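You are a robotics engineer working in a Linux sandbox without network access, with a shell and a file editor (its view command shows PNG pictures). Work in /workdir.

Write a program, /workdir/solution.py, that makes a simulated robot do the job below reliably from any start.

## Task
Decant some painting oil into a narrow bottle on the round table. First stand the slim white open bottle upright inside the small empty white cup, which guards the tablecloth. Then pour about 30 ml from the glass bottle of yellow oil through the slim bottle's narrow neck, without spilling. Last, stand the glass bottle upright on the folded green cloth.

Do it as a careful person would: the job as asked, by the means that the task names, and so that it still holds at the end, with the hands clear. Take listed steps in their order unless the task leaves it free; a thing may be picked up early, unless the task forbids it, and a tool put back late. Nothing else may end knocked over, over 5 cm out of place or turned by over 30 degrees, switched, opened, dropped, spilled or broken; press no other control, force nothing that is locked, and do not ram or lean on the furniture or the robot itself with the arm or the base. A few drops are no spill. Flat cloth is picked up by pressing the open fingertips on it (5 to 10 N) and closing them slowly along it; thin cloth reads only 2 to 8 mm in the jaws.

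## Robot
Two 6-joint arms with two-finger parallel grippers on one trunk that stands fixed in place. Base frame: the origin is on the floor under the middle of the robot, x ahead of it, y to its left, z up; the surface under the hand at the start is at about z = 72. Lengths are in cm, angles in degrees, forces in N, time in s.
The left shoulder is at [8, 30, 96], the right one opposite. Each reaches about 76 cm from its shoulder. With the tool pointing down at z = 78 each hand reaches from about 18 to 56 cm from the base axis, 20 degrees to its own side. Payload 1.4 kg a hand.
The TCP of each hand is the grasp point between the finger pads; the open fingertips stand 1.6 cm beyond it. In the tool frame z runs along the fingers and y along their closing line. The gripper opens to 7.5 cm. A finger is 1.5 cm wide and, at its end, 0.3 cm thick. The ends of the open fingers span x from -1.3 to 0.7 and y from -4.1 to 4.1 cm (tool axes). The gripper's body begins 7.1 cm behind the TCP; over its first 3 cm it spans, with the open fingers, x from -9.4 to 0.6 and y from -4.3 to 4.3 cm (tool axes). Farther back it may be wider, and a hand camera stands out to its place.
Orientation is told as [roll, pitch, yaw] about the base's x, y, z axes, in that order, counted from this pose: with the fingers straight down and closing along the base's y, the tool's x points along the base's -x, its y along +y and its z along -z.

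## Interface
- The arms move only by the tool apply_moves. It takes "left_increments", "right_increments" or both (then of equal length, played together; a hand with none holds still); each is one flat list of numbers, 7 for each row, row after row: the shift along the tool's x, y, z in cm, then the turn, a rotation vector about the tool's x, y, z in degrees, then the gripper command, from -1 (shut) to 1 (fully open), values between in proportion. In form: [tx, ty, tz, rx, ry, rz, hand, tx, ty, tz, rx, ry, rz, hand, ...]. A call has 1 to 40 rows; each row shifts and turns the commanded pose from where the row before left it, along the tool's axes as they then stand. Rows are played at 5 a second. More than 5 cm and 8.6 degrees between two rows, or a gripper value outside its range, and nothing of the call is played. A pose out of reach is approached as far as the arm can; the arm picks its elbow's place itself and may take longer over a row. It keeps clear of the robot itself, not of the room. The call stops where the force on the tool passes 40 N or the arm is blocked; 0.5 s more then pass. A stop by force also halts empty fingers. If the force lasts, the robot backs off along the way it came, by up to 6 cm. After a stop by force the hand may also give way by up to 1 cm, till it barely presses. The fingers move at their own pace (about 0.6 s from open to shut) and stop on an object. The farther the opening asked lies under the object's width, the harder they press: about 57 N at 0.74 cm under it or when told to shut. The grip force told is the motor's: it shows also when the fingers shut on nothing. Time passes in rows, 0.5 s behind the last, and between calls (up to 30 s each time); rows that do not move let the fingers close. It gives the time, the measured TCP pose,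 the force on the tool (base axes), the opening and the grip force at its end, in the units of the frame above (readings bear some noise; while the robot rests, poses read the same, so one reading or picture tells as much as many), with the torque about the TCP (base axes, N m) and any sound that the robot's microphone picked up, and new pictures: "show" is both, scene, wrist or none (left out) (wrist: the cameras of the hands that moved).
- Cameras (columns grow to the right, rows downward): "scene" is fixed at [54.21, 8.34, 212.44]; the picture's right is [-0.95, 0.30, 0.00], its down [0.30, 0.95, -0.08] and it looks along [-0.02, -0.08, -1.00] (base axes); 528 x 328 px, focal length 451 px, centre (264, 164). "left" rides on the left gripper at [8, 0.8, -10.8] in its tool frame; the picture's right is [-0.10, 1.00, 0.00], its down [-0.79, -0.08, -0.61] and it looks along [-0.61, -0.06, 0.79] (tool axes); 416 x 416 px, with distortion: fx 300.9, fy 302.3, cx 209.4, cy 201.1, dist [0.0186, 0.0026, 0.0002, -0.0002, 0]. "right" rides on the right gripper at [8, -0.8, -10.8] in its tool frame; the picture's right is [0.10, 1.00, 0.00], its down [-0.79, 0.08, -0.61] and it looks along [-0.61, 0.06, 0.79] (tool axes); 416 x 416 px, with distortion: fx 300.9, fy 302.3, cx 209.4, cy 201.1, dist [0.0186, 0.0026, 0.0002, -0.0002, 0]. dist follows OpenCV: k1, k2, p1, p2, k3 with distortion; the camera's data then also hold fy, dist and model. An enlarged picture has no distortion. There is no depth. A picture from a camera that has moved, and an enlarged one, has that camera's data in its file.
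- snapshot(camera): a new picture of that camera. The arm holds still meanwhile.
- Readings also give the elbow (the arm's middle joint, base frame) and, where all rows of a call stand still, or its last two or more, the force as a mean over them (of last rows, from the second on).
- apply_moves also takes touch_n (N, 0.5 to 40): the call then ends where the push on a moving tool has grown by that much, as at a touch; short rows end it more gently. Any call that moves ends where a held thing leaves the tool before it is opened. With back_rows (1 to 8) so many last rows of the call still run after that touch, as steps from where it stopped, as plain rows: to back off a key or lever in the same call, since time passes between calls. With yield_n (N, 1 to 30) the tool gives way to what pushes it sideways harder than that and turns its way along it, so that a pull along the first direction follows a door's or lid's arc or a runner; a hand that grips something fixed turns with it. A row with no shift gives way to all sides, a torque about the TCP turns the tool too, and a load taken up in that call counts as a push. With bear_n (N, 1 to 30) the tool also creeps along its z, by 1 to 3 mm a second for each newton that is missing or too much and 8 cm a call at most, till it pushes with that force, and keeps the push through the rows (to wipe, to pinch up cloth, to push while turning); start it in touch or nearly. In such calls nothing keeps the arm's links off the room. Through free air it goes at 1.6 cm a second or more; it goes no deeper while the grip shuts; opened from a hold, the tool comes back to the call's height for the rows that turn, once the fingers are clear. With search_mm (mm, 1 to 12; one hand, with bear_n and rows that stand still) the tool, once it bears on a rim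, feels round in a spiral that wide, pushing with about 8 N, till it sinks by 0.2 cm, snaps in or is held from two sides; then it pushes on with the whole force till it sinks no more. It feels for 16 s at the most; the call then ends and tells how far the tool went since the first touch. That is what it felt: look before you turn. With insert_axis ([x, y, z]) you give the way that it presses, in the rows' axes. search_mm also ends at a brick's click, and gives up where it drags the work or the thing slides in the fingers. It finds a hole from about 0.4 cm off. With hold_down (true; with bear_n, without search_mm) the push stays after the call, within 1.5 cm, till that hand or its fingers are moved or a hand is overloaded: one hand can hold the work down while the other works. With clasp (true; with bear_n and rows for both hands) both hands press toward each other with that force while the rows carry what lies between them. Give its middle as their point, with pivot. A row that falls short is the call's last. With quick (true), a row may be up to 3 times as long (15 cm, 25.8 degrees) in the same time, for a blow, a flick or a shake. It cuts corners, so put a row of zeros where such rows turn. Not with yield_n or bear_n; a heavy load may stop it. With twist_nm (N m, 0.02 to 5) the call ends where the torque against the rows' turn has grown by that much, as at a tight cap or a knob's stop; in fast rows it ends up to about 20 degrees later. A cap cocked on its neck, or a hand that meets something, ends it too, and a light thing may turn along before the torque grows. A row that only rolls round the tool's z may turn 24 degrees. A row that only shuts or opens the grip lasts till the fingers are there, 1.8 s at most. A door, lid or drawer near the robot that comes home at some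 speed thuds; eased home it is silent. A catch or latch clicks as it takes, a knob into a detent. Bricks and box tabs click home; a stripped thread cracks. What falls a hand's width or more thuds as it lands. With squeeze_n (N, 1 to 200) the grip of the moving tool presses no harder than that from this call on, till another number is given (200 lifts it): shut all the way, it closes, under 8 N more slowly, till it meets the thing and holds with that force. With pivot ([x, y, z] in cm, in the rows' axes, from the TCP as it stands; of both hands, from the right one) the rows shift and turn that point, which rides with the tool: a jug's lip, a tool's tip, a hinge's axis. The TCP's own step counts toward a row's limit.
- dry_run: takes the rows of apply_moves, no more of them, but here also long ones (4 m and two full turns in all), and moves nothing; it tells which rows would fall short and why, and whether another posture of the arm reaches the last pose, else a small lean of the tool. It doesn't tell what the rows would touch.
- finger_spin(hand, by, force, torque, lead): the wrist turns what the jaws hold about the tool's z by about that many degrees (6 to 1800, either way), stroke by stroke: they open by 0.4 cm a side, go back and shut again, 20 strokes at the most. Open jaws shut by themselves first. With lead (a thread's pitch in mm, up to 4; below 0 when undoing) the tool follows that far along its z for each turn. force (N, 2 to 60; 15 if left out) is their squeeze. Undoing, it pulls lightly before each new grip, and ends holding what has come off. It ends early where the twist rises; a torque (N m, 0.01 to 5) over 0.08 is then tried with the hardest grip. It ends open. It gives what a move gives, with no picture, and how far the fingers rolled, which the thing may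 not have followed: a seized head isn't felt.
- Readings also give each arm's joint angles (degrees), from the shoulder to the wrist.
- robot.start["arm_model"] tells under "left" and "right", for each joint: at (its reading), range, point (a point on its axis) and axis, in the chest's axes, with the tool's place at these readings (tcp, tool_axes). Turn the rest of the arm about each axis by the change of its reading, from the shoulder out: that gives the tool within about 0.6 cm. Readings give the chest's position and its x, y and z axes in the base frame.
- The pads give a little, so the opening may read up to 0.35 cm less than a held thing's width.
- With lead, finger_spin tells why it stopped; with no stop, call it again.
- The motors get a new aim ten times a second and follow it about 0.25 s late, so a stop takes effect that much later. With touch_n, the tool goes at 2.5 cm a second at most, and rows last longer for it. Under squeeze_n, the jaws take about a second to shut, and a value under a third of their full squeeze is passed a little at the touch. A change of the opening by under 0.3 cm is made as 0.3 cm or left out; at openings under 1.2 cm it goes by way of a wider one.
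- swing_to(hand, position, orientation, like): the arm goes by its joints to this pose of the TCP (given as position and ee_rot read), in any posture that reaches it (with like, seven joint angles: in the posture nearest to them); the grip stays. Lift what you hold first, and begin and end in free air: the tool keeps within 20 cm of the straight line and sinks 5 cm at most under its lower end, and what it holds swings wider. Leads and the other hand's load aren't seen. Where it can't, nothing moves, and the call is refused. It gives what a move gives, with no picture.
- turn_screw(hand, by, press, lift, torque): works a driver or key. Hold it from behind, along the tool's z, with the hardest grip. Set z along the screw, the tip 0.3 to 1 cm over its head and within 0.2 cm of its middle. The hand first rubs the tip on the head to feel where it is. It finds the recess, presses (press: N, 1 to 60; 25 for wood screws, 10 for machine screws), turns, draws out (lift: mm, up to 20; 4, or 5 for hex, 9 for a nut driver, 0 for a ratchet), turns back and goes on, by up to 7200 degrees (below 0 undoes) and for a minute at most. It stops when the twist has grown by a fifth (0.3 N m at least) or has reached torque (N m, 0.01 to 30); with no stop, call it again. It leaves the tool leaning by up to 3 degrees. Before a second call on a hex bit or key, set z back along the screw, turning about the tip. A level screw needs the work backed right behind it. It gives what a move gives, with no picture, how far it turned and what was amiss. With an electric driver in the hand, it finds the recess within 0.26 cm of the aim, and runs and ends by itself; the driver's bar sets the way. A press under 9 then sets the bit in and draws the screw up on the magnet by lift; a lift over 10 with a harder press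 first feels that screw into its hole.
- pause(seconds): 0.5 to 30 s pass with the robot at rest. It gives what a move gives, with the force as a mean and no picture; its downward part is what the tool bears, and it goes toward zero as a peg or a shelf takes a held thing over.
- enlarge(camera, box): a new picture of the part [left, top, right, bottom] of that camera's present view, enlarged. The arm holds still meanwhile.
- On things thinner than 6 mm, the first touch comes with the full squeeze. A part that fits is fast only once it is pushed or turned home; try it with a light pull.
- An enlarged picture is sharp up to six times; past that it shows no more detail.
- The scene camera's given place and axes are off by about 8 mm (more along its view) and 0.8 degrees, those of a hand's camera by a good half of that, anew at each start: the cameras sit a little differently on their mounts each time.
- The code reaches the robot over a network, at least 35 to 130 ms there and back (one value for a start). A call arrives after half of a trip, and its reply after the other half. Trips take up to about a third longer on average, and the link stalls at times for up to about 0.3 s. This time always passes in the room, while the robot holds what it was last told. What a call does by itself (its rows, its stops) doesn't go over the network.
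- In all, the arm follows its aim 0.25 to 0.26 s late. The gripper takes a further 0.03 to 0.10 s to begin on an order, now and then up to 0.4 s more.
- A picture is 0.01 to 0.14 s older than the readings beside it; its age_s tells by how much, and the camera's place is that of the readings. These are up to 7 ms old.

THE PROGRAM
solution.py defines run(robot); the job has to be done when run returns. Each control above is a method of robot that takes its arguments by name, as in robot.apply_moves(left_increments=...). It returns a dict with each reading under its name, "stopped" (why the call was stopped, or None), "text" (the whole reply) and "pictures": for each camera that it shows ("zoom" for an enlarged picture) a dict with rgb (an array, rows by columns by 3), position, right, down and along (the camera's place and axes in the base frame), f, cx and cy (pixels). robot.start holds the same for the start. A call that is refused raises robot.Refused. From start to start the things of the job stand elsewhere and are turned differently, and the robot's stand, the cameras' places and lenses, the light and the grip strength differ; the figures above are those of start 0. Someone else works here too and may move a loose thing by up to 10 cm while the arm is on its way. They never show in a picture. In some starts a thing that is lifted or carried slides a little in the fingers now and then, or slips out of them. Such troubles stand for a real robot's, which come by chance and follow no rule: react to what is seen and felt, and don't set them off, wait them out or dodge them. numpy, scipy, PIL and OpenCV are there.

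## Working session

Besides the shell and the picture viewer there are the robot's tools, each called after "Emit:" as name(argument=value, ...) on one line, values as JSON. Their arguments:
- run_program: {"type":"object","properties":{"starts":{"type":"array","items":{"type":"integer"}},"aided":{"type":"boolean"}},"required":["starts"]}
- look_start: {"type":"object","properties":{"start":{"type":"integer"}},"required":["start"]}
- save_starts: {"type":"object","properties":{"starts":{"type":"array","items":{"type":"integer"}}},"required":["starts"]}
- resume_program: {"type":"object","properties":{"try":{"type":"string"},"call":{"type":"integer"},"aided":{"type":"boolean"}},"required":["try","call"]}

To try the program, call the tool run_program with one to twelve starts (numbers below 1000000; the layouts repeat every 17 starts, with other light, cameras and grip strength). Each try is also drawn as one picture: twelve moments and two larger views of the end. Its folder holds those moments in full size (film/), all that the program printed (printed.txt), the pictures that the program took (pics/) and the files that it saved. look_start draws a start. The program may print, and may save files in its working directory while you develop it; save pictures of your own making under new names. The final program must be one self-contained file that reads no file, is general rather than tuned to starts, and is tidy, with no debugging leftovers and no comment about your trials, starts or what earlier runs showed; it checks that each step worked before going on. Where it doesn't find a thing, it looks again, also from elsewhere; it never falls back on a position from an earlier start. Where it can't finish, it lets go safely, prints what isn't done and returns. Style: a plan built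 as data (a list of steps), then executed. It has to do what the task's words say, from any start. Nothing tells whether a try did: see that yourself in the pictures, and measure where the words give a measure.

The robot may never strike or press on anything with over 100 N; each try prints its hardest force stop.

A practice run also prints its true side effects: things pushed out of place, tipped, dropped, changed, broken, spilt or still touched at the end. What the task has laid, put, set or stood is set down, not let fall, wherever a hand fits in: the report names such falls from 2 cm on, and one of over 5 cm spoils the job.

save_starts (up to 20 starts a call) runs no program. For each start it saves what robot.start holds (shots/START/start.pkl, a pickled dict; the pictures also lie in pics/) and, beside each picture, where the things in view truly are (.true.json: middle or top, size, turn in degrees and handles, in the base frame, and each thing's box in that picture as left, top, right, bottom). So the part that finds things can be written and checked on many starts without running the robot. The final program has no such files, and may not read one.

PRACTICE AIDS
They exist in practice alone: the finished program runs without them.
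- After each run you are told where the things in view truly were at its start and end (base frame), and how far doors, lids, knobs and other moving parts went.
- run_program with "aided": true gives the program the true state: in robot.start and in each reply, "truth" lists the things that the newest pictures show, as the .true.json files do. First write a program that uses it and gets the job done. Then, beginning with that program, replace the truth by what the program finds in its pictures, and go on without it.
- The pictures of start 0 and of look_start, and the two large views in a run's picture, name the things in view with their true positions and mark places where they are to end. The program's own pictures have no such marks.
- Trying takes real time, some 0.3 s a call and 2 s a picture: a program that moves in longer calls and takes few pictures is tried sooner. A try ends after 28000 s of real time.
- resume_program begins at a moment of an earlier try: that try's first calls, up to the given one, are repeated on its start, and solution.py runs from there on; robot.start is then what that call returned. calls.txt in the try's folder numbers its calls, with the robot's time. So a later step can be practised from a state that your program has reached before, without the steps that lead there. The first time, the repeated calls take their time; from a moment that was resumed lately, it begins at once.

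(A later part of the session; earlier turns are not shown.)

Emit:
run_program(starts=[150,135,125,137,153,146,160,161,162,163,164,165], aided=true)

```text
start 150: the program ran to its end; ended at 237 s after 151 calls; force stops 0; side effects: none; picture: runs/039_start150/film.png
truly, at the start (base frame, cm): empty varnish bottle middle [68.5, 8.4, 79.5], turned -133.0 degrees; mixing cup top [58.1, 8.1, 72.4], turned 110.0 degrees; linseed oil bottle middle [51.1, -1.1, 79.1], turned 55.0 degrees; folded cleaning cloth middle [60.5, -15.1, 73.0], turned 147.0 degrees; water tub middle [57.4, -48.4, 78.2], turned -153.0 degrees; white bottle cap middle [41.0, -5.7, 73.1], turned -135.0 degrees; mixing cup middle [58.1, 8.1, 75.5], turned 110.0 degrees; paint tube middle [72.3, -37.9, 72.7], turned 130.0 degrees; paint tube middle [73.9, -39.7, 72.7], turned 130.0 degrees; tube cap middle [75.9, -34.9, 73.1], turned 130.0 degrees; paint tube middle [75.4, -41.4, 72.7], turned 130.0 degrees; tube cap middle [77.5, -36.7, 73.1], turned 130.0 degrees; narrow white paintbrush middle [79.8, 21.7, 79.2], turned -157.0 degrees; paint tube middle [76.8, -43.4, 72.7], turned 130.0 degrees; red brush pot middle [80.9, 23.2, 77.0], turned -135.0 degrees; wide orange flat paintbrush middle [83.1, 28.8, 83.9], turned -107.0 degrees
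truly, at the end (base frame, cm): empty varnish bottle middle [58.5, 8.1, 79.9], turned -137.0 degrees; mixing cup top [58.1, 8.1, 72.4], turned 110.0 degrees; linseed oil bottle middle [60.9, -11.4, 81.2], turned 30.0 degrees; folded cleaning cloth middle [60.5, -15.1, 73.0], turned 147.0 degrees; water tub middle [57.4, -48.4, 78.2], turned -153.0 degrees; white bottle cap middle [41.0, -5.7, 73.1], turned -135.0 degrees; mixing cup middle [58.1, 8.1, 75.5], turned 110.0 degrees
done, with about 32 ml poured

start 135: the program ran to its end; ended at 232 s after 138 calls; force stops 0; side effects: none; picture: runs/039_start135/film.png
truly, at the start (base frame, cm): empty varnish bottle middle [60.2, 6.1, 79.5], turned 34.0 degrees; mixing cup top [64.5, 14.3, 72.4], turned 139.0 degrees; linseed oil bottle middle [49.0, 3.5, 79.1], turned -112.0 degrees; folded cleaning cloth middle [54.6, -16.7, 73.0], turned -169.0 degrees; water tub middle [53.9, -44.8, 78.2], turned -153.0 degrees; white bottle cap middle [37.5, -2.1, 73.1], turned -135.0 degrees; mixing cup middle [64.5, 14.3, 75.5], turned 139.0 degrees; paint tube middle [68.8, -34.4, 72.7], turned 130.0 degrees; paint tube middle [70.3, -36.1, 72.7], turned 130.0 degrees; tube cap middle [72.4, -31.4, 73.1], turned 130.0 degrees; paint tube middle [71.9, -37.9, 72.7], turned 130.0 degrees; tube cap middle [73.9, -33.1, 73.1], turned 130.0 degrees; narrow white paintbrush middle [76.3, 25.2, 79.2], turned -157.0 degrees; paint tube middle [73.2, -39.8, 72.7], turned 130.0 degrees; tube cap middle [75.5, -34.9, 73.1], turned 130.0 degrees; red brush pot middle [77.3, 26.7, 77.0], turned -135.0 degrees
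truly, at the end (base frame, cm): empty varnish bottle middle [62.4, 12.2, 79.9], turned 38.0 degrees; mixing cup top [62.2, 12.4, 72.4], turned 139.0 degrees; linseed oil bottle middle [54.7, -16.0, 81.2], turned -130.0 degrees; folded cleaning cloth middle [54.6, -16.7, 73.0], turned -169.0 degrees; water tub middle [53.9, -44.8, 78.2], turned -153.0 degrees; white bottle cap middle [37.5, -2.1, 73.1], turned -135.0 degrees; mixing cup middle [62.2, 12.4, 75.5], turned 139.0 degrees
done, with about 28 ml poured

start 125: the program ran to its end; ended at 239 s after 146 calls; force stops 0; side effects: none; picture: runs/039_start125/film.png
truly, at the start (base frame, cm): empty varnish bottle middle [67.2, 12.4, 79.5], turned -19.0 degrees; mixing cup top [58.0, 6.6, 72.4], turned -45.0 degrees; linseed oil bottle middle [47.0, 4.5, 79.1], turned -176.0 degrees; folded cleaning cloth middle [57.9, -15.9, 73.0], turned -137.0 degrees; water tub middle [53.9, -44.8, 78.2], turned -153.0 degrees; white bottle cap middle [37.5, -2.1, 73.1], turned -135.0 degrees; mixing cup middle [58.0, 6.6, 75.5], turned -45.0 degrees; paint tube middle [68.8, -34.4, 72.7], turned 130.0 degrees; paint tube middle [70.3, -36.1, 72.7], turned 130.0 degrees; tube cap middle [72.4, -31.4, 73.1], turned 130.0 degrees; paint tube middle [71.9, -37.9, 72.7], turned 130.0 degrees; tube cap middle [73.9, -33.1, 73.1], turned 130.0 degrees; paint tube middle [73.2, -39.8, 72.7], turned 130.0 degrees; tube cap middle [75.5, -34.9, 73.1], turned 130.0 degrees; red brush pot middle [77.3, 26.7, 77.0], turned -135.0 degrees; paint tube middle [75.0, -41.4, 72.7], turned 130.0 degrees
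truly, at the end (base frame, cm): empty varnish bottle middle [58.1, 6.9, 79.9], turned -27.0 degrees; mixing cup top [58.0, 6.6, 72.4], turned -45.0 degrees; linseed oil bottle middle [58.3, -14.9, 81.2], turned 157.0 degrees; folded cleaning cloth middle [57.9, -15.9, 73.0], turned -137.0 degrees; water tub middle [53.9, -44.8, 78.2], turned -153.0 degrees; white bottle cap middle [37.5, -2.1, 73.1], turned -135.0 degrees; mixing cup middle [58.0, 6.6, 75.5], turned -45.0 degrees
truly, parts that move: charcoal box tray slides from 0 (shut) to 82 (open) mm: 0 at the start, 0 to 0 on the way, 0 at the end
done, with about 30 ml poured

start 137: the program ran to its end; ended at 230 s after 143 calls; force stops 0; side effects: none; picture: runs/039_start137/film.png
truly, at the start (base frame, cm): empty varnish bottle middle [61.9, 24.3, 79.5], turned 75.0 degrees; mixing cup top [56.1, 16.1, 72.4], turned 48.0 degrees; linseed oil bottle middle [40.6, -0.8, 79.1], turned -131.0 degrees; folded cleaning cloth middle [53.7, -14.2, 73.0], turned -89.0 degrees; water tub middle [50.3, -41.3, 78.2], turned -153.0 degrees; mixing cup middle [56.1, 16.1, 75.5], turned 48.0 degrees; paint tube middle [65.2, -30.9, 72.7], turned 130.0 degrees; paint tube middle [66.8, -32.6, 72.7], turned 130.0 degrees; tube cap middle [68.8, -27.8, 73.1], turned 130.0 degrees; white bottle cap middle [33.9, 1.4, 73.1], turned -135.0 degrees; paint tube middle [68.4, -34.3, 72.7], turned 130.0 degrees; narrow white paintbrush middle [72.8, 28.8, 79.2], turned -157.0 degrees; tube cap middle [70.4, -29.6, 73.1], turned 130.0 degrees; paint tube middle [69.7, -36.3, 72.7], turned 130.0 degrees; tube cap middle [72.0, -31.3, 73.1], turned 130.0 degrees; red brush pot middle [73.8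, 30.3, 77.0], turned -135.0 degrees
truly, at the end (base frame, cm): empty varnish bottle middle [56.6, 16.0, 79.9], turned 61.0 degrees; mixing cup top [56.2, 16.1, 72.4], turned 48.0 degrees; linseed oil bottle middle [55.0, -13.3, 81.2], turned -150.0 degrees; folded cleaning cloth middle [53.7, -14.2, 73.0], turned -89.0 degrees; water tub middle [50.3, -41.3, 78.2], turned -153.0 degrees; mixing cup middle [56.2, 16.1, 75.5], turned 48.0 degrees; white bottle cap middle [33.9, 1.4, 73.1], turned -135.0 degrees; paint tube middle [65.2, -30.9, 72.7], turned 130.0 degrees; paint tube middle [66.8, -32.6, 72.7], turned 130.0 degrees
done, with about 32 ml poured

start 153: the program ran to its end; ended at 226 s after 146 calls; force stops 0; side effects: none; picture: runs/039_start153/film.png
truly, at the start (base frame, cm): empty varnish bottle middle [68.7, 18.0, 79.5], turned -38.0 degrees; mixing cup top [59.4, 11.3, 72.4], turned -166.0 degrees; linseed oil bottle middle [46.6, 9.3, 79.1], turned 124.0 degrees; folded cleaning cloth middle [54.2, -10.3, 73.0], turned -43.0 degrees; water tub middle [50.3, -41.3, 78.2], turned -153.0 degrees; mixing cup middle [59.4, 11.3, 75.5], turned -166.0 degrees; paint tube middle [65.2, -30.9, 72.7], turned 130.0 degrees; paint tube middle [66.8, -32.6, 72.7], turned 130.0 degrees; white bottle cap middle [33.9, 1.4, 73.1], turned -135.0 degrees; tube cap middle [68.8, -27.8, 73.1], turned 130.0 degrees; paint tube middle [68.4, -34.3, 72.7], turned 130.0 degrees; narrow white paintbrush middle [72.8, 28.8, 79.2], turned -157.0 degrees; tube cap middle [70.4, -29.6, 73.1], turned 130.0 degrees; paint tube middle [69.7, -36.3, 72.7], turned 130.0 degrees; tube cap middle [72.0, -31.3, 73.1], turned 130.0 degrees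; red brush pot middle [73.8, 30.3, 77.0], turned -135.0 degrees
truly, at the end (base frame, cm): empty varnish bottle middle [59.6, 11.0, 79.9], turned -45.0 degrees; mixing cup top [59.4, 11.3, 72.4], turned -166.0 degrees; linseed oil bottle middle [54.9, -9.6, 81.2], turned 108.0 degrees; folded cleaning cloth middle [54.2, -10.3, 73.0], turned -43.0 degrees; water tub middle [50.3, -41.3, 78.2], turned -153.0 degrees; white bottle cap middle [33.9, 1.4, 73.1], turned -135.0 degrees; mixing cup middle [59.4, 11.3, 75.5], turned -166.0 degrees; paint tube middle [65.2, -30.9, 72.7], turned 130.0 degrees; paint tube middle [66.8, -32.6, 72.7], turned 130.0 degrees
truly, parts that move: charcoal box tray slides from 0 (shut) to 82 (open) mm: 0 at the start, 0 to 0 on the way, 0 at the end
done, with about 28 ml poured

start 146: the program ran to its end; ended at 240 s after 149 calls; force stops 0; side effects: none; picture: runs/039_start146/film.png
truly, at the start (base frame, cm): empty varnish bottle middle [64.2, 6.5, 79.5], turned -136.0 degrees; mixing cup top [61.1, 17.5, 72.4], turned 125.0 degrees; linseed oil bottle middle [45.4, 2.7, 79.1], turned -47.0 degrees; folded cleaning cloth middle [62.2, -19.8, 73.0], turned 130.0 degrees; water tub middle [53.9, -44.8, 78.2], turned -153.0 degrees; mixing cup middle [61.1, 17.5, 75.5], turned 125.0 degrees; white bottle cap middle [37.5, -2.1, 73.1], turned -135.0 degrees; paint tube middle [68.8, -34.4, 72.7], turned 130.0 degrees; paint tube middle [70.3, -36.1, 72.7], turned 130.0 degrees; tube cap middle [72.4, -31.4, 73.1], turned 130.0 degrees; paint tube middle [71.9, -37.9, 72.7], turned 130.0 degrees; tube cap middle [73.9, -33.1, 73.1], turned 130.0 degrees; paint tube middle [73.2, -39.8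, 72.7], turned 130.0 degrees; tube cap middle [75.5, -34.9, 73.1], turned 130.0 degrees; red brush pot middle [77.3, 26.7, 77.0], turned -135.0 degrees; paint tube middle [75.0, -41.4, 72.7], turned 130.0 degrees
truly, at the end (base frame, cm): empty varnish bottle middle [59.4, 16.0, 79.9], turned -117.0 degrees; mixing cup top [59.2, 16.1, 72.4], turned 122.0 degrees; linseed oil bottle middle [61.5, -17.8, 81.2], turned -79.0 degrees; folded cleaning cloth middle [62.2, -19.8, 73.0], turned 130.0 degrees; water tub middle [53.9, -44.8, 78.2], turned -153.0 degrees; mixing cup middle [59.2, 16.1, 75.5], turned 122.0 degrees; white bottle cap middle [37.5, -2.1, 73.1], turned -135.0 degrees
truly, parts that move: charcoal box tray slides from 0 (shut) to 82 (open) mm: 0 at the start, 0 to 0 on the way, 0 at the end
done, with about 37 ml poured

start 160: the program ran to its end; ended at 265 s after 149 calls; force stops 0; side effects: none; picture: runs/039_start160/film.png
truly, at the start (base frame, cm): empty varnish bottle middle [71.0, 14.0, 79.5], turned 169.0 degrees; mixing cup top [62.6, 9.1, 72.4], turned 121.0 degrees; linseed oil bottle middle [47.7, 4.0, 79.1], turned -103.0 degrees; folded cleaning cloth middle [45.8, -22.3, 73.0], turned -114.0 degrees; water tub middle [53.9, -44.8, 78.2], turned -153.0 degrees; white bottle cap middle [37.5, -2.1, 73.1], turned -135.0 degrees; paint tube middle [68.8, -34.4, 72.7], turned 130.0 degrees; mixing cup middle [62.6, 9.1, 75.5], turned 121.0 degrees; paint tube middle [70.3, -36.1, 72.7], turned 130.0 degrees; tube cap middle [72.4, -31.4, 73.1], turned 130.0 degrees; paint tube middle [71.9, -37.9, 72.7], turned 130.0 degrees; narrow white paintbrush middle [76.3, 25.2, 79.2], turned -157.0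 degrees; paint tube middle [73.2, -39.8, 72.7], turned 130.0 degrees; red brush pot middle [77.3, 26.7, 77.0], turned -135.0 degrees; wide orange flat paintbrush middle [79.6, 32.3, 83.9], turned -107.0 degrees; paint tube middle [75.0, -41.4, 72.7], turned 130.0 degrees
truly, at the end (base frame, cm): empty varnish bottle middle [62.9, 9.4, 79.9], turned 163.0 degrees; mixing cup top [62.6, 9.1, 72.4], turned 121.0 degrees; linseed oil bottle middle [46.1, -21.4, 81.2], turned -135.0 degrees; folded cleaning cloth middle [45.8, -22.3, 73.0], turned -114.0 degrees; water tub middle [53.9, -44.8, 78.2], turned -153.0 degrees; white bottle cap middle [37.5, -2.1, 73.1], turned -135.0 degrees
setback: the slim bottle is not where it was expected
done, with about 28 ml poured

start 161: the program ran to its end; ended at 410 s after 203 calls; force stops 0; side effects: none; picture: runs/039_start161/film.png
truly, at the start (base frame, cm): empty varnish bottle middle [69.3, 7.9, 79.5], turned 149.0 degrees; mixing cup top [58.1, 9.7, 72.4], turned 16.0 degrees; linseed oil bottle middle [51.1, 1.5, 79.1], turned 145.0 degrees; folded cleaning cloth middle [48.6, -22.4, 73.0], turned -66.0 degrees; water tub middle [53.9, -44.8, 78.2], turned -153.0 degrees; mixing cup middle [58.1, 9.7, 75.5], turned 16.0 degrees; white bottle cap middle [37.5, -2.1, 73.1], turned -135.0 degrees; paint tube middle [68.8, -34.4, 72.7], turned 130.0 degrees; paint tube middle [70.3, -36.1, 72.7], turned 130.0 degrees; tube cap middle [72.4, -31.4, 73.1], turned 130.0 degrees; paint tube middle [71.9, -37.9, 72.7], turned 130.0 degrees; tube cap middle [73.9, -33.1, 73.1], turned 130.0 degrees; narrow white paintbrush middle [76.3, 25.2, 79.2], turned -157.0 degrees; paint tube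 middle [73.2, -39.8, 72.7], turned 130.0 degrees; tube cap middle [75.5, -34.9, 73.1], turned 130.0 degrees; red brush pot middle [77.3, 26.7, 77.0], turned -135.0 degrees
truly, at the end (base frame, cm): empty varnish bottle middle [58.1, 9.7, 79.9], turned -174.0 degrees; mixing cup top [58.1, 9.7, 72.4], turned 16.0 degrees; linseed oil bottle middle [49.9, -21.5, 81.2], turned 123.0 degrees; folded cleaning cloth middle [48.6, -22.4, 73.0], turned -66.0 degrees; water tub middle [53.9, -44.8, 78.2], turned -153.0 degrees; white bottle cap middle [37.5, -2.1, 73.1], turned -135.0 degrees; mixing cup middle [58.1, 9.7, 75.5], turned 16.0 degrees
truly, parts that move: white box lid turns from 0 (shut) to 170 (open) degrees: -0 at the start, -0 to -0 on the way, -0 at the end; charcoal box tray slides from 0 (shut) to 82 (open) mm: 0 at the start, 0 to 0 on the way, 0 at the end
setback: the cup's rim is not where it was expected
setback: the slim bottle has slid in the fingers
done, with about 31 ml poured

start 162: the program ran to its end; ended at 230 s after 138 calls; force stops 0; side effects: none; picture: runs/039_start162/film.png
truly, at the start (base frame, cm): empty varnish bottle middle [56.9, 4.6, 79.5], turned -118.0 degrees; mixing cup top [66.8, 6.7, 72.4], turned -153.0 degrees; linseed oil bottle middle [58.5, -5.9, 79.1], turned -107.0 degrees; folded cleaning cloth middle [62.6, -26.0, 73.0], turned 180.0 degrees; white bottle cap middle [37.5, -9.2, 73.1], turned -135.0 degrees; water tub middle [53.9, -51.9, 78.2], turned -153.0 degrees; paint tube middle [68.8, -41.5, 72.7], turned 130.0 degrees; tube cap middle [72.4, -38.4, 73.1], turned 130.0 degrees; paint tube middle [70.3, -43.2, 72.7], turned 130.0 degrees; mixing cup middle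 [66.8, 6.7, 75.5], turned -153.0 degrees; tube cap middle [73.9, -40.2, 73.1], turned 130.0 degrees; paint tube middle [71.9, -45.0, 72.7], turned 130.0 degrees; narrow white paintbrush middle [76.3, 18.2, 79.2], turned -157.0 degrees; wide orange flat paintbrush middle [79.6, 25.2, 83.9], turned -107.0 degrees; tube cap middle [75.5, -41.9, 73.1], turned 130.0 degrees; paint tube middle [73.2, -46.9, 72.7], turned 130.0 degrees
truly, at the end (base frame, cm): empty varnish bottle middle [67.0, 7.0, 79.9], turned -100.0 degrees; mixing cup top [66.8, 6.7, 72.4], turned -153.0 degrees; linseed oil bottle middle [63.0, -24.5, 81.2], turned -124.0 degrees; folded cleaning cloth middle [62.6, -26.0, 73.0], turned 180.0 degrees; white bottle cap middle [37.5, -9.2, 73.1], turned -135.0 degrees; water tub middle [53.9, -51.9, 78.2], turned -153.0 degrees
truly, parts that move: charcoal box tray slides from 0 (shut) to 82 (open) mm: 0 at the start, 0 to 0 on the way, 0 at the end
done, with about 29 ml poured

start 163: the program ran to its end; ended at 250 s after 156 calls; force stops 0; side effects: none; picture: runs/039_start163/film.png
truly, at the start (base frame, cm): empty varnish bottle middle [64.2, 6.5, 79.5], turned -136.0 degrees; mixing cup top [61.1, 17.5, 72.4], turned 125.0 degrees; linseed oil bottle middle [45.4, 2.7, 79.1], turned -47.0 degrees; folded cleaning cloth middle [62.2, -19.8, 73.0], turned 130.0 degrees; water tub middle [53.9, -44.8, 78.2], turned -153.0 degrees; mixing cup middle [61.1, 17.5, 75.5], turned 125.0 degrees; white bottle cap middle [37.5, -2.1, 73.1], turned -135.0 degrees; paint tube middle [68.8, -34.4, 72.7], turned 130.0 degrees; paint tube middle [70.3, -36.1, 72.7], turned 130.0 degrees; tube cap middle [72.4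, -31.4, 73.1], turned 130.0 degrees; paint tube middle [71.9, -37.9, 72.7], turned 130.0 degrees; narrow white paintbrush middle [76.3, 25.2, 79.2], turned -157.0 degrees; tube cap middle [73.9, -33.1, 73.1], turned 130.0 degrees; paint tube middle [73.2, -39.8, 72.7], turned 130.0 degrees; tube cap middle [75.5, -34.9, 73.1], turned 130.0 degrees; red brush pot middle [77.3, 26.7, 77.0], turned -135.0 degrees
truly, at the end (base frame, cm): empty varnish bottle middle [59.8, 16.2, 79.9], turned -127.0 degrees; mixing cup top [59.5, 16.3, 72.4], turned 127.0 degrees; linseed oil bottle middle [59.7, -19.2, 81.2], turned -74.0 degrees; folded cleaning cloth middle [62.2, -19.8, 73.0], turned 130.0 degrees; water tub middle [53.9, -44.8, 78.2], turned -153.0 degrees; mixing cup middle [59.5, 16.3, 75.5], turned 127.0 degrees; white bottle cap middle [37.5, -2.1, 73.1], turned -135.0 degrees
done, with about 27 ml poured

start 164: the program ran to its end; ended at 253 s after 147 calls; force stops 0; side effects: none; picture: runs/039_start164/film.png
truly, at the start (base frame, cm): empty varnish bottle middle [70.5, 8.6, 79.5], turned -90.0 degrees; mixing cup top [58.3, 5.7, 72.4], turned -159.0 degrees; linseed oil bottle middle [46.5, -7.6, 79.1], turned 129.0 degrees; folded cleaning cloth middle [62.4, -20.7, 73.0], turned -68.0 degrees; white bottle cap middle [37.5, -9.2, 73.1], turned -135.0 degrees; water tub middle [53.9, -51.9, 78.2], turned -153.0 degrees; mixing cup middle [58.3, 5.7, 75.5], turned -159.0 degrees; paint tube middle [68.8, -41.5, 72.7], turned 130.0 degrees; tube cap middle [72.4, -38.4, 73.1], turned 130.0 degrees; paint tube middle [70.3, -43.2, 72.7], turned 130.0 degrees; tube cap middle [73.9, -40.2, 73.1], turned 130.0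 degrees; paint tube middle [71.9, -45.0, 72.7], turned 130.0 degrees; narrow white paintbrush middle [76.3, 18.2, 79.2], turned -157.0 degrees; paint tube middle [73.2, -46.9, 72.7], turned 130.0 degrees; orange bottle cap middle [69.3, -5.7, 73.2], turned -135.0 degrees; wide orange flat paintbrush middle [79.6, 25.2, 83.9], turned -107.0 degrees
truly, at the end (base frame, cm): empty varnish bottle middle [58.4, 5.7, 79.9], turned -86.0 degrees; mixing cup top [58.3, 5.7, 72.4], turned -159.0 degrees; linseed oil bottle middle [62.0, -19.4, 81.2], turned 112.0 degrees; folded cleaning cloth middle [62.4, -20.7, 73.0], turned -69.0 degrees; white bottle cap middle [37.5, -9.2, 73.1], turned -135.0 degrees; water tub middle [53.9, -51.9, 78.2], turned -153.0 degrees
done, with about 29 ml poured

start 165: the program ran to its end; ended at 228 s after 142 calls; force stops 0; side effects: none; picture: runs/039_start165/film.png
truly, at the start (base frame, cm): empty varnish bottle middle [51.2, 6.1, 79.5], turned -133.0 degrees; mixing cup top [55.3, 13.2, 72.4], turned 107.0 degrees; linseed oil bottle middle [41.9, 1.3, 79.1], turned -84.0 degrees; folded cleaning cloth middle [48.6, -15.7, 73.0], turned 100.0 degrees; water tub middle [46.8, -44.8, 78.2], turned -153.0 degrees; mixing cup middle [55.3, 13.2, 75.5], turned 107.0 degrees; paint tube middle [61.7, -34.4, 72.7], turned 130.0 degrees; paint tube middle [63.3, -36.1, 72.7], turned 130.0 degrees; tube cap middle [65.3, -31.4, 73.1], turned 130.0 degrees; paint tube middle [64.8, -37.9, 72.7], turned 130.0 degrees; narrow white paintbrush middle [69.2, 25.2, 79.2], turned -157.0 degrees; tube cap middle [66.9, -33.1, 73.1], turned 130.0 degrees; paint tube middle [66.2, -39.8, 72.7], turned 130.0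 degrees; tube cap middle [68.4, -34.9, 73.1], turned 130.0 degrees; white bottle cap middle [30.4, -2.1, 73.1], turned -135.0 degrees; red brush pot middle [70.3, 26.7, 77.0], turned -135.0 degrees
truly, at the end (base frame, cm): empty varnish bottle middle [55.5, 13.3, 79.9], turned -95.0 degrees; mixing cup top [55.3, 13.2, 72.4], turned 107.0 degrees; linseed oil bottle middle [49.2, -14.5, 81.2], turned -105.0 degrees; folded cleaning cloth middle [48.6, -15.7, 73.0], turned 100.0 degrees; water tub middle [46.8, -44.8, 78.2], turned -153.0 degrees; mixing cup middle [55.3, 13.2, 75.5], turned 107.0 degrees; white bottle cap middle [30.4, -2.1, 73.1], turned -135.0 degrees; paint tube middle [61.7, -34.4, 72.7], turned 130.0 degrees; paint tube middle [63.3, -36.1, 72.7], turned 130.0 degrees; tube cap middle [65.3, -31.4, 73.1], turned 130.0 degrees; paint tube middle [64.8, -37.9, 72.7], turned 130.0 degrees; narrow white paintbrush middle [69.2, 25.2, 79.2], turned -157.0 degrees; tube cap middle [66.9, -33.1, 73.1], turned 130.0 degrees; wide orange flat paintbrush middle [72.5, 32.3, 83.9], turned -107.0 degrees; paint tube middle [66.2, -39.8, 72.7], turned 130.0 degrees
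done, with about 30 ml poured
```

```bash
cd /workdir/dev; python brief.py 039_start146 039_start160 039_start161 039_start163 039_start150
```

```text
===== 039_start146 149 t240 155 10 64 grips 2.92@10.3 5.70@7.0
   26 t66 MOVED mixing cup [61.1 17.5 75.5] -> [59.2 16.1 75.5] tilt 0
   96 t173 SLID oil bottle [-0.05  0.06 -0.3 ] 0.03
   99 t175 SLID oil bottle [ 0.07 -0.04  0.35] 0.00
   114 t186 SLID oil bottle [-0.07  0.06 -0.33] 0.01
   117 t188 SLID oil bottle [0.04 0.03 0.37] 0.04
   126 t198 SLID oil bottle [-0.1   0.07  0.29] 0.00
   129 t200 SLID oil bottle [-0.21 -0.   -0.44] 0.05
   137 t214 CLOTH changed 0 green 190 true [  1.3  -1.5 -15.8]
   144 t223 CLOTH changed 0 green 181 true [ 1.  -1.4 -8.4]
   145 t225 MOVED linseed oil bottle [ 61.2 -18.4  81.4] -> [ 61.5 -17.8  81.2] tilt 0
   q FINGERS 0.97@0/0.97 SLIM 0.90@10/0.44 CUP 0.89@61/0.79 RIM 0.94@22/1.00 NECK 0.91@42/0.84 OIL 0.87@50/0.37 COLLAR 0.74@80/0.46 MOUTH 0.80@117/0.37 BAND 0.74@115/0.61
   rest j4 max 4.3 norm max 4.7 mean 3.6
   V 64:149 69:152 74:150 76:152 77:153 78:150 80:153 82:150 82:150 84:146 84:143 85:139 85:135 86:130 86:126 86:123 86:122 86:121 76:124 78:117 80:113 81:116 82:113 maxhead 0.61
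   gap [-0.49  0.22  1.56] min [-0.82  0.04  1.05] max [-0.28  0.37  1.83] true-own [-0.03  0.21  0.07 -0.93] first [1.02 0.22 4.78]
===== 039_start160 149 t265 160 5 64 grips 2.91@10.3 5.64@7.2
   10 t26 ## setback: the slim bottle is not where it was expected
   135 t236 CLOTH changed 0 green 162 true [ -0.2  -0.9 -15.3]
   144 t249 CLOTH changed 0 green 143 true [-0.2 -0.9 -8.2]
   q FINGERS 0.99@0/0.92 SLIM 0.49@10/0.16 CUP 0.86@70/0.80 RIM 0.90@38/0.59 NECK 0.96@51/0.71 OIL 0.85@59/0.52 COLLAR 0.83@108/0.61 MOUTH 0.76@90/0.59 BAND 0.79@121/0.51
   rest j4 max 4.1 norm max 4.5 mean 3.4
   V 63:173 69:175 72:174 73:175 76:175 77:173 79:174 80:170 80:168 81:161 81:159 82:157 83:149 83:148 83:144 74:148 76:146 77:146 78:146 maxhead 0.49
   gap [-0.35 -0.16  1.58] min [-0.5  -0.36  1.46] max [-0.28 -0.01  1.88] true-own [ 0.09 -0.16  0.2  -0.3 ] first [-0.28  0.43  2.98]
===== 039_start161 203 t410 170 10 52 grips 2.93@9.9 2.90@10.1 5.73@7.2
   14 t36 SLID slim bottle [-0.06 -0.02  1.5 ] 1.72
   23 t61 ## setback: the cup's rim is not where it was expected
   33 t101 SLID slim bottle [0.13 0.   0.3 ] 4.81
   33 t101 ## setback: the slim bottle has slid in the fingers
   64 t182 SLID slim bottle [-0.04 -0.05 -1.6 ] 8.27
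   188 t380 CLOTH changed 0 green 202 true [ -1.   -0.7 -14.9]
   198 t394 CLOTH changed 0 green 189 true [-1.  -0.7 -8.3]
   q FINGERS 0.97@0/0.87 SLIM 0.78@60/0.20 CUP 0.86@88/0.77 RIM 0.39@23/0.31 NECK 0.78@88/0.72 OIL 0.79@94/0.41 COLLAR 0.79@123/0.48 MOUTH 0.78@126/0.30 BAND 0.84@149/0.52
   rest j4 max 3.8 norm max 4.2 mean 3.2
   V 51:166 57:167 62:168 67:169 71:167 73:168 75:167 76:168 78:166 79:167 81:165 82:159 82:156 83:148 83:151 84:138 84:147 84:134 84:141 84:130 75:138 77:136 79:138 80:133 maxhead 0.55
   gap [-0.37 -0.21  1.55] min [-0.45 -0.33  1.25] max [-0.24 -0.13  1.83] true-own [ 0.09 -0.23  0.1   0.32] first [-0.09  0.34  3.26]
===== 039_start163 156 t250 155 10 64 grips 2.94@10.2 5.71@7.2
   24 t62 MOVED mixing cup [61.1 17.5 75.5] -> [59.5 16.3 75.5] tilt 0
   142 t220 CLOTH changed 0 green 195 true [  3.   -0.5 -15.7]
   151 t233 CLOTH changed 0 green 189 true [ 2.5 -0.5 -8.2]
   q FINGERS 0.98@0/0.90 SLIM 0.87@6/0.49 CUP 0.90@40/0.79 RIM 0.95@26/1.00 NECK 0.93@40/0.83 OIL 0.92@48/0.50 COLLAR 0.82@106/0.66 MOUTH 0.78@88/0.68 BAND 0.79@83/0.71
   rest j4 max 5.2 norm max 5.4 mean 4.3
   V 63:207 67:205 68:205 70:204 72:201 75:202 76:200 76:194 77:193 77:189 78:186 79:181 78:183 79:181 80:176 69:181 72:179 73:179 75:178 77:176 78:175 69:181 72:178 74:178 75:177 maxhead 0.48
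   gap [-0.36  0.15  1.54] min [-0.6   0.02  1.22] max [-0.14  0.26  1.74] true-own [ 0.06  0.18  0.16 -1.78] first [1.61 0.27 4.42]
===== 039_start150 151 t237 165 10 52 grips 2.92@10.3 5.73@7.1
   60 t132 SLID oil bottle [-0.31 -0.04  0.17] 0.06
   94 t161 SLID oil bottle [-0.45  0.07 -0.  ] 0.05
   100 t165 SLID oil bottle [-0.06 -0.07 -0.34] 0.03
   118 t178 SLID oil bottle [ 0.01 -0.   -0.46] 0.02
   121 t180 SLID oil bottle [0.03 0.02 0.45] 0.01
   127 t186 SLID oil bottle [0.12 0.11 0.48] 0.01
   139 t211 CLOTH changed 0 green 168 true [  0.2  -1.8 -14. ]
   140 t211 SLID oil bottle [-0.17  0.01  0.84] 0.02
   146 t220 CLOTH changed 0 green 156 true [ 0.  -1.9 -8.5]
   147 t222 MOVED linseed oil bottle [ 60.5 -13.2  81.5] -> [ 60.9 -11.4  81.2] tilt 0
   q FINGERS 0.97@0/0.93 SLIM 0.93@6/0.44 CUP 0.79@17/0.79 RIM 0.88@22/0.87 NECK 0.89@37/0.79 OIL 0.82@45/0.50 COLLAR 0.67@97/0.25 MOUTH 0.75@78/0.86 BAND 0.80@95/0.51
   rest j4 max 4.1 norm max 4.2 mean 3.4
   V 52:157 57:158 62:157 67:152 72:154 75:156 76:153 78:154 80:154 81:156 82:150 83:146 83:145 84:144 84:141 85:138 86:130 86:127 86:126 86:125 86:122 76:124 78:120 80:122 82:122 maxhead 0.63
   gap [-0.61 -0.49  1.47] min [-1.08 -0.95  1.25] max [-0.17 -0.11  1.73] true-own [-0.21 -0.53  0.06 -1.54] first [ 0.04 -0.02  3.98]
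```

```bash
cd /workdir/runs/039_start146; grep -E "GAUGE|AIM|SLID|see BAND|##" trace.txt | sed -n '8,200p' | cut -c1-190
```

```text
66 t147   see BAND sc 0.62 q 0.87 (0.51 0.87 0.87) d [-0.09 -0.03 -0.19] lean [-0.1 -0.2 -0. ] 
66 t147 GAUGE tilt 63.5 level -2.34 head -2.30 V 149.4 off [-1.42  0.61  1.53] 
68 t151 AIM gap [-0.27  0.1   2.13] tilt 68.7 mouth [60.44 15.81 86.61] true [-0.29  0.38  2.27] tilt 68
69 t151   see BAND sc 0.71 q 0.85 (0.85 0.85 0.85) d [-0.13 -0.03  0.09] lean [-0.1 -0.1 -0.1] 
69 t151 GAUGE tilt 68.7 level -1.78 head -1.52 V 152.1 off [-1.55  0.58  1.62] 
71 t154 AIM gap [-0.6   0.05  2.29] tilt 73.7 mouth [60.47 15.88 86.55] true [-0.63  0.19  2.34] tilt 73
72 t154   see BAND sc 0.71 q 0.85 (0.85 0.85 0.85) d [ 0.01 -0.01 -0.02] lean [-0.1 -0.2 -0.2] 
72 t154 GAUGE tilt 73.7 level -1.29 head -0.81 V 150.4 off [-1.54  0.58  1.6 ] 
74 t156 AIM gap [-0.74  0.14  1.14] tilt 75.6 mouth [60.39 16.02 86.5 ] true [-0.69  0.38  1.19] tilt 75
75 t156   see BAND sc 0.88 q 0.97 (0.97 0.97) d [-0.04 -0.02  0.07] lean [-0.1 -0.2 -0.1] 
75 t156 GAUGE tilt 75.6 level -1.07 head -0.51 V 151.6 off [-1.59  0.56  1.67] 
77 t159 AIM gap [-0.47  0.12  0.84] tilt 77.0 mouth [60.32 16.08 86.5 ] true [-0.41  0.3   0.97] tilt 76
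78 t159   see BAND sc 0.86 q 0.94 (0.94 0.94) d [ 0.02 -0.01 -0.03] lean [-0.   0.1 -0.3] 
78 t159 GAUGE tilt 77.0 level -0.90 head -0.28 V 152.8 off [-1.56  0.54  1.64] 
80 t161 AIM gap [-0.38 -0.03  0.98] tilt 77.8 mouth [60.39 16.06 86.49] true [-0.27  0.22  1.04] tilt 77
81 t161   see BAND sc 0.79 q 0.79 (0.64 0.79 0.79) d [-0.08 -0.05 -0.09] lean [-0.1 -0.2 -0. ] 
81 t161 GAUGE tilt 77.8 level -0.86 head -0.21 V 150.0 off [-1.64  0.5   1.55] 
82 t161 AIM gap [-0.34  0.03  0.82] tilt 77.8 mouth [60.37 16.06 86.51] true [-0.27  0.21  0.84] tilt 77
84 t164 AIM gap [-0.45  0.    1.34] tilt 80.2 mouth [60.38 16.02 86.52] true [-0.35  0.2   1.49] tilt 79
85 t164   see BAND sc 0.80 q 0.95 (0.95 0.95) d [0.07 0.01 0.11] lean [-0.   0.  -0.2] 
85 t164 GAUGE tilt 80.2 level -0.57 head 0.18 V 152.8 off [-1.57  0.5   1.66] poured -1.8
87 t166 AIM gap [-0.31  0.1   1.42] tilt 81.6 mouth [60.45 15.96 86.48] true [-0.3   0.37  1.43] tilt 81
88 t166   see BAND sc 0.73 q 0.84 (0.84 0.84 0.84 0.84) d [ 0.   -0.02 -0.01] lean [ 0.   0.1 -0.3] 
88 t166 GAUGE tilt 81.6 level -0.48 head 0.32 V 150.2 off [-1.57  0.49  1.66] poured 0.9
90 t169 AIM gap [-0.47  0.04  1.58] tilt 82.5 mouth [60.49 15.93 86.48] true [-0.48  0.25  1.73] tilt 81
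91 t169   see BAND sc 0.74 q 0.77 (0.77 0.77 0.77) d [-0.04 -0.04 -0.02] lean [-0.   0.  -0.3] 
91 t169 GAUGE tilt 82.5 level -0.38 head 0.46 V 150.4 off [-1.6   0.45  1.64] poured 0.6
93 t171 AIM gap [-0.54 -0.03  1.8 ] tilt 83.7 mouth [60.49 15.98 86.47] true [-0.58  0.2   1.78] tilt 83
94 t171   see BAND sc 0.61 q 0.79 (0.79 0.79 0.79) d [ 0.04 -0.02  0.01] lean [-0.1 -0.1 -0.3] 
94 t171 GAUGE tilt 83.7 level -0.33 head 0.56 V 146.1 off [-1.56  0.43  1.65] poured 4.9
96 t173 SLID oil bottle [-0.05  0.06 -0.3 ] 0.03
96 t173 AIM gap [-0.22  0.04  1.49] tilt 84.0 mouth [60.44 16.02 86.47] true [-0.58  0.22  1.58] tilt 83
97 t173   see BAND sc 0.72 q 0.81 (0.62 0.81 0.81) d [ 0.26  0.04 -0.01] lean [-0.1 -0.  -0.4] 
97 t173 GAUGE tilt 84.0 level -0.35 head 0.55 V 142.9 off [-1.3   0.47  1.64] poured 8.1
99 t175 SLID oil bottle [ 0.07 -0.04  0.35] 0.00
99 t175 AIM gap [-0.72 -0.18  1.67] tilt 84.7 mouth [60.56 15.95 86.46] true [-0.73  0.04  1.75] tilt 84
100 t175   see BAND sc 0.69 q 0.80 (0.33 0.80) d [-0.34 -0.12  0.08] lean [ 0.1  0.3 -0.1] 
100 t175 GAUGE tilt 84.7 level -0.34 head 0.59 V 139.1 off [-1.64  0.35  1.72] poured 11.9
102 t177 AIM gap [-0.57  0.18  0.95] tilt 85.0 mouth [60.51 15.96 86.43] true [-0.54  0.37  1.05] tilt 84
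103 t177   see BAND sc 0.78 q 0.96 (0.96 0.96) d [ 0.03 -0.    0.02] lean [-0.1 -0.1 -0.2] 
103 t177 GAUGE tilt 85.0 level -0.37 head 0.57 V 135.4 off [-1.61  0.35  1.75] poured 15.6
105 t180 AIM gap [-0.59  0.03  1.33] tilt 85.9 mouth [60.49 16.01 86.44] true [-0.51  0.26  1.33] tilt 85
106 t180   see BAND sc 0.79 q 0.93 (0.93 0.93) d [-0.02 -0.   -0.07] lean [ 0.   0.1 -0.2] 
106 t180 GAUGE tilt 85.9 level -0.37 head 0.61 V 129.7 off [-1.63  0.35  1.67] poured 21.3
108 t182 AIM gap [-0.44 -0.06  1.63] tilt 86.1 mouth [60.48 16.01 86.43] true [-0.33  0.13  1.73] tilt 85
109 t182   see BAND sc 0.67 q 0.86 (0.86 0.86) d [0.05 0.   0.06] lean [-0.  -0.  -0.3] 
109 t182 GAUGE tilt 86.1 level -0.41 head 0.58 V 126.0 off [-1.58  0.35  1.74] poured 25.0
111 t184 AIM gap [-0.49 -0.07  1.37] tilt 85.8 mouth [60.41 15.99 86.44] true [-0.37  0.15  1.43] tilt 85
112 t184   see BAND sc 0.71 q 0.90 (0.90 0.90 0.90) d [0.01 0.01 0.  ] lean [ 0.   0.1 -0.2] 
112 t184 GAUGE tilt 85.8 level -0.48 head 0.50 V 123.2 off [-1.57  0.36  1.74] poured 27.8
114 t186 SLID oil bottle [-0.07  0.06 -0.33] 0.01
114 t186 AIM gap [0.06 0.06 1.41] tilt 85.9 mouth [60.49 15.93 86.43] true [-0.28  0.27  1.53] tilt 85
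115 t186   see BAND sc 0.61 q 0.74 (0.59 0.74 0.74) d [0.27 0.05 0.01] lean [ 0.1  0.2 -0.4] 
115 t186 GAUGE tilt 85.9 level -0.48 head 0.50 V 122.4 off [-1.3   0.41  1.74] poured 28.6
117 t188 SLID oil bottle [0.04 0.03 0.37] 0.04
117 t188 AIM gap [-0.72 -0.    1.78] tilt 85.8 mouth [60.66 15.9  86.39] true [-0.82  0.21  1.83] tilt 85
118 t188   see BAND sc 0.67 q 0.89 (0.37 0.89) d [-0.36 -0.09  0.03] lean [0.  0.1 0.1] 
118 t188 GAUGE tilt 85.8 level -0.52 head 0.46 V 120.7 off [-1.66  0.32  1.77] poured 30.3
121 t193   see BAND sc 0.89 q 0.93 (0.93 0.93) d [ 0.14  0.04 -0.01] lean [-0.1 -0.  -0.2] 
121 t193 GAUGE tilt 75.7 level -1.55 head -0.99 V 123.5 off [-1.52  0.36  1.76] poured 27.5
123 t196 AIM gap [-0.77  0.14  1.28] tilt 78.3 mouth [60.37 16.03 86.47] true [-0.76  0.37  1.34] tilt 77
124 t196   see BAND sc 0.81 q 0.86 (0.86 0.86 0.86) d [ 0.03 -0.   -0.06] lean [-0.   0.1 -0.2] 
124 t196 GAUGE tilt 78.3 level -1.38 head -0.71 V 116.8 off [-1.49  0.36  1.71] poured 34.2
126 t198 SLID oil bottle [-0.1   0.07  0.29] 0.00
126 t198 AIM gap [-0.61  0.14  0.88] tilt 79.9 mouth [60.47 15.92 86.52] true [-0.09  0.08  1.21] tilt 78
127 t198   see BAND sc 0.75 q 0.88 (0.49 0.88) d [-0.51 -0.15  0.2 ] lean [0.2 0.3 0.2] 
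127 t198 GAUGE tilt 79.9 level -1.27 head -0.53 V 112.8 off [-2.    0.2   1.91] poured 38.3
129 t200 SLID oil bottle [-0.21 -0.   -0.44] 0.05
129 t200 AIM gap [-0.08  0.21  1.17] tilt 81.3 mouth [60.42 16.03 86.47] true [-0.04  0.03  1.29] tilt 79
130 t200   see BAND sc 0.66 q 0.93 (0.55 0.93) d [ 0.46  0.1  -0.21] lean [ 0.1  0.3 -0.3] 
130 t200 GAUGE tilt 81.3 level -1.07 head -0.28 V 115.7 off [-1.54  0.3   1.7 ] poured 35.3
132 t203 AIM gap [-0.34 -0.07  1.58] tilt 82.2 mouth [60.48 15.98 86.5 ] true [-0.32 -0.32  1.76] tilt 80
133 t203   see BAND sc 0.71 q 0.88 (0.88 0.88) d [-0.03  0.03  0.05] lean [-0.  -0.1  0.2] 
133 t203 GAUGE tilt 82.2 level -1.02 head -0.19 V 113.0 off [-1.56  0.33  1.75] poured 38.0
134 t206 ## stand the oil bottle on the cloth
147 t228 ## take the hands clear
149 t240 ## done, with about 37 ml poured
```

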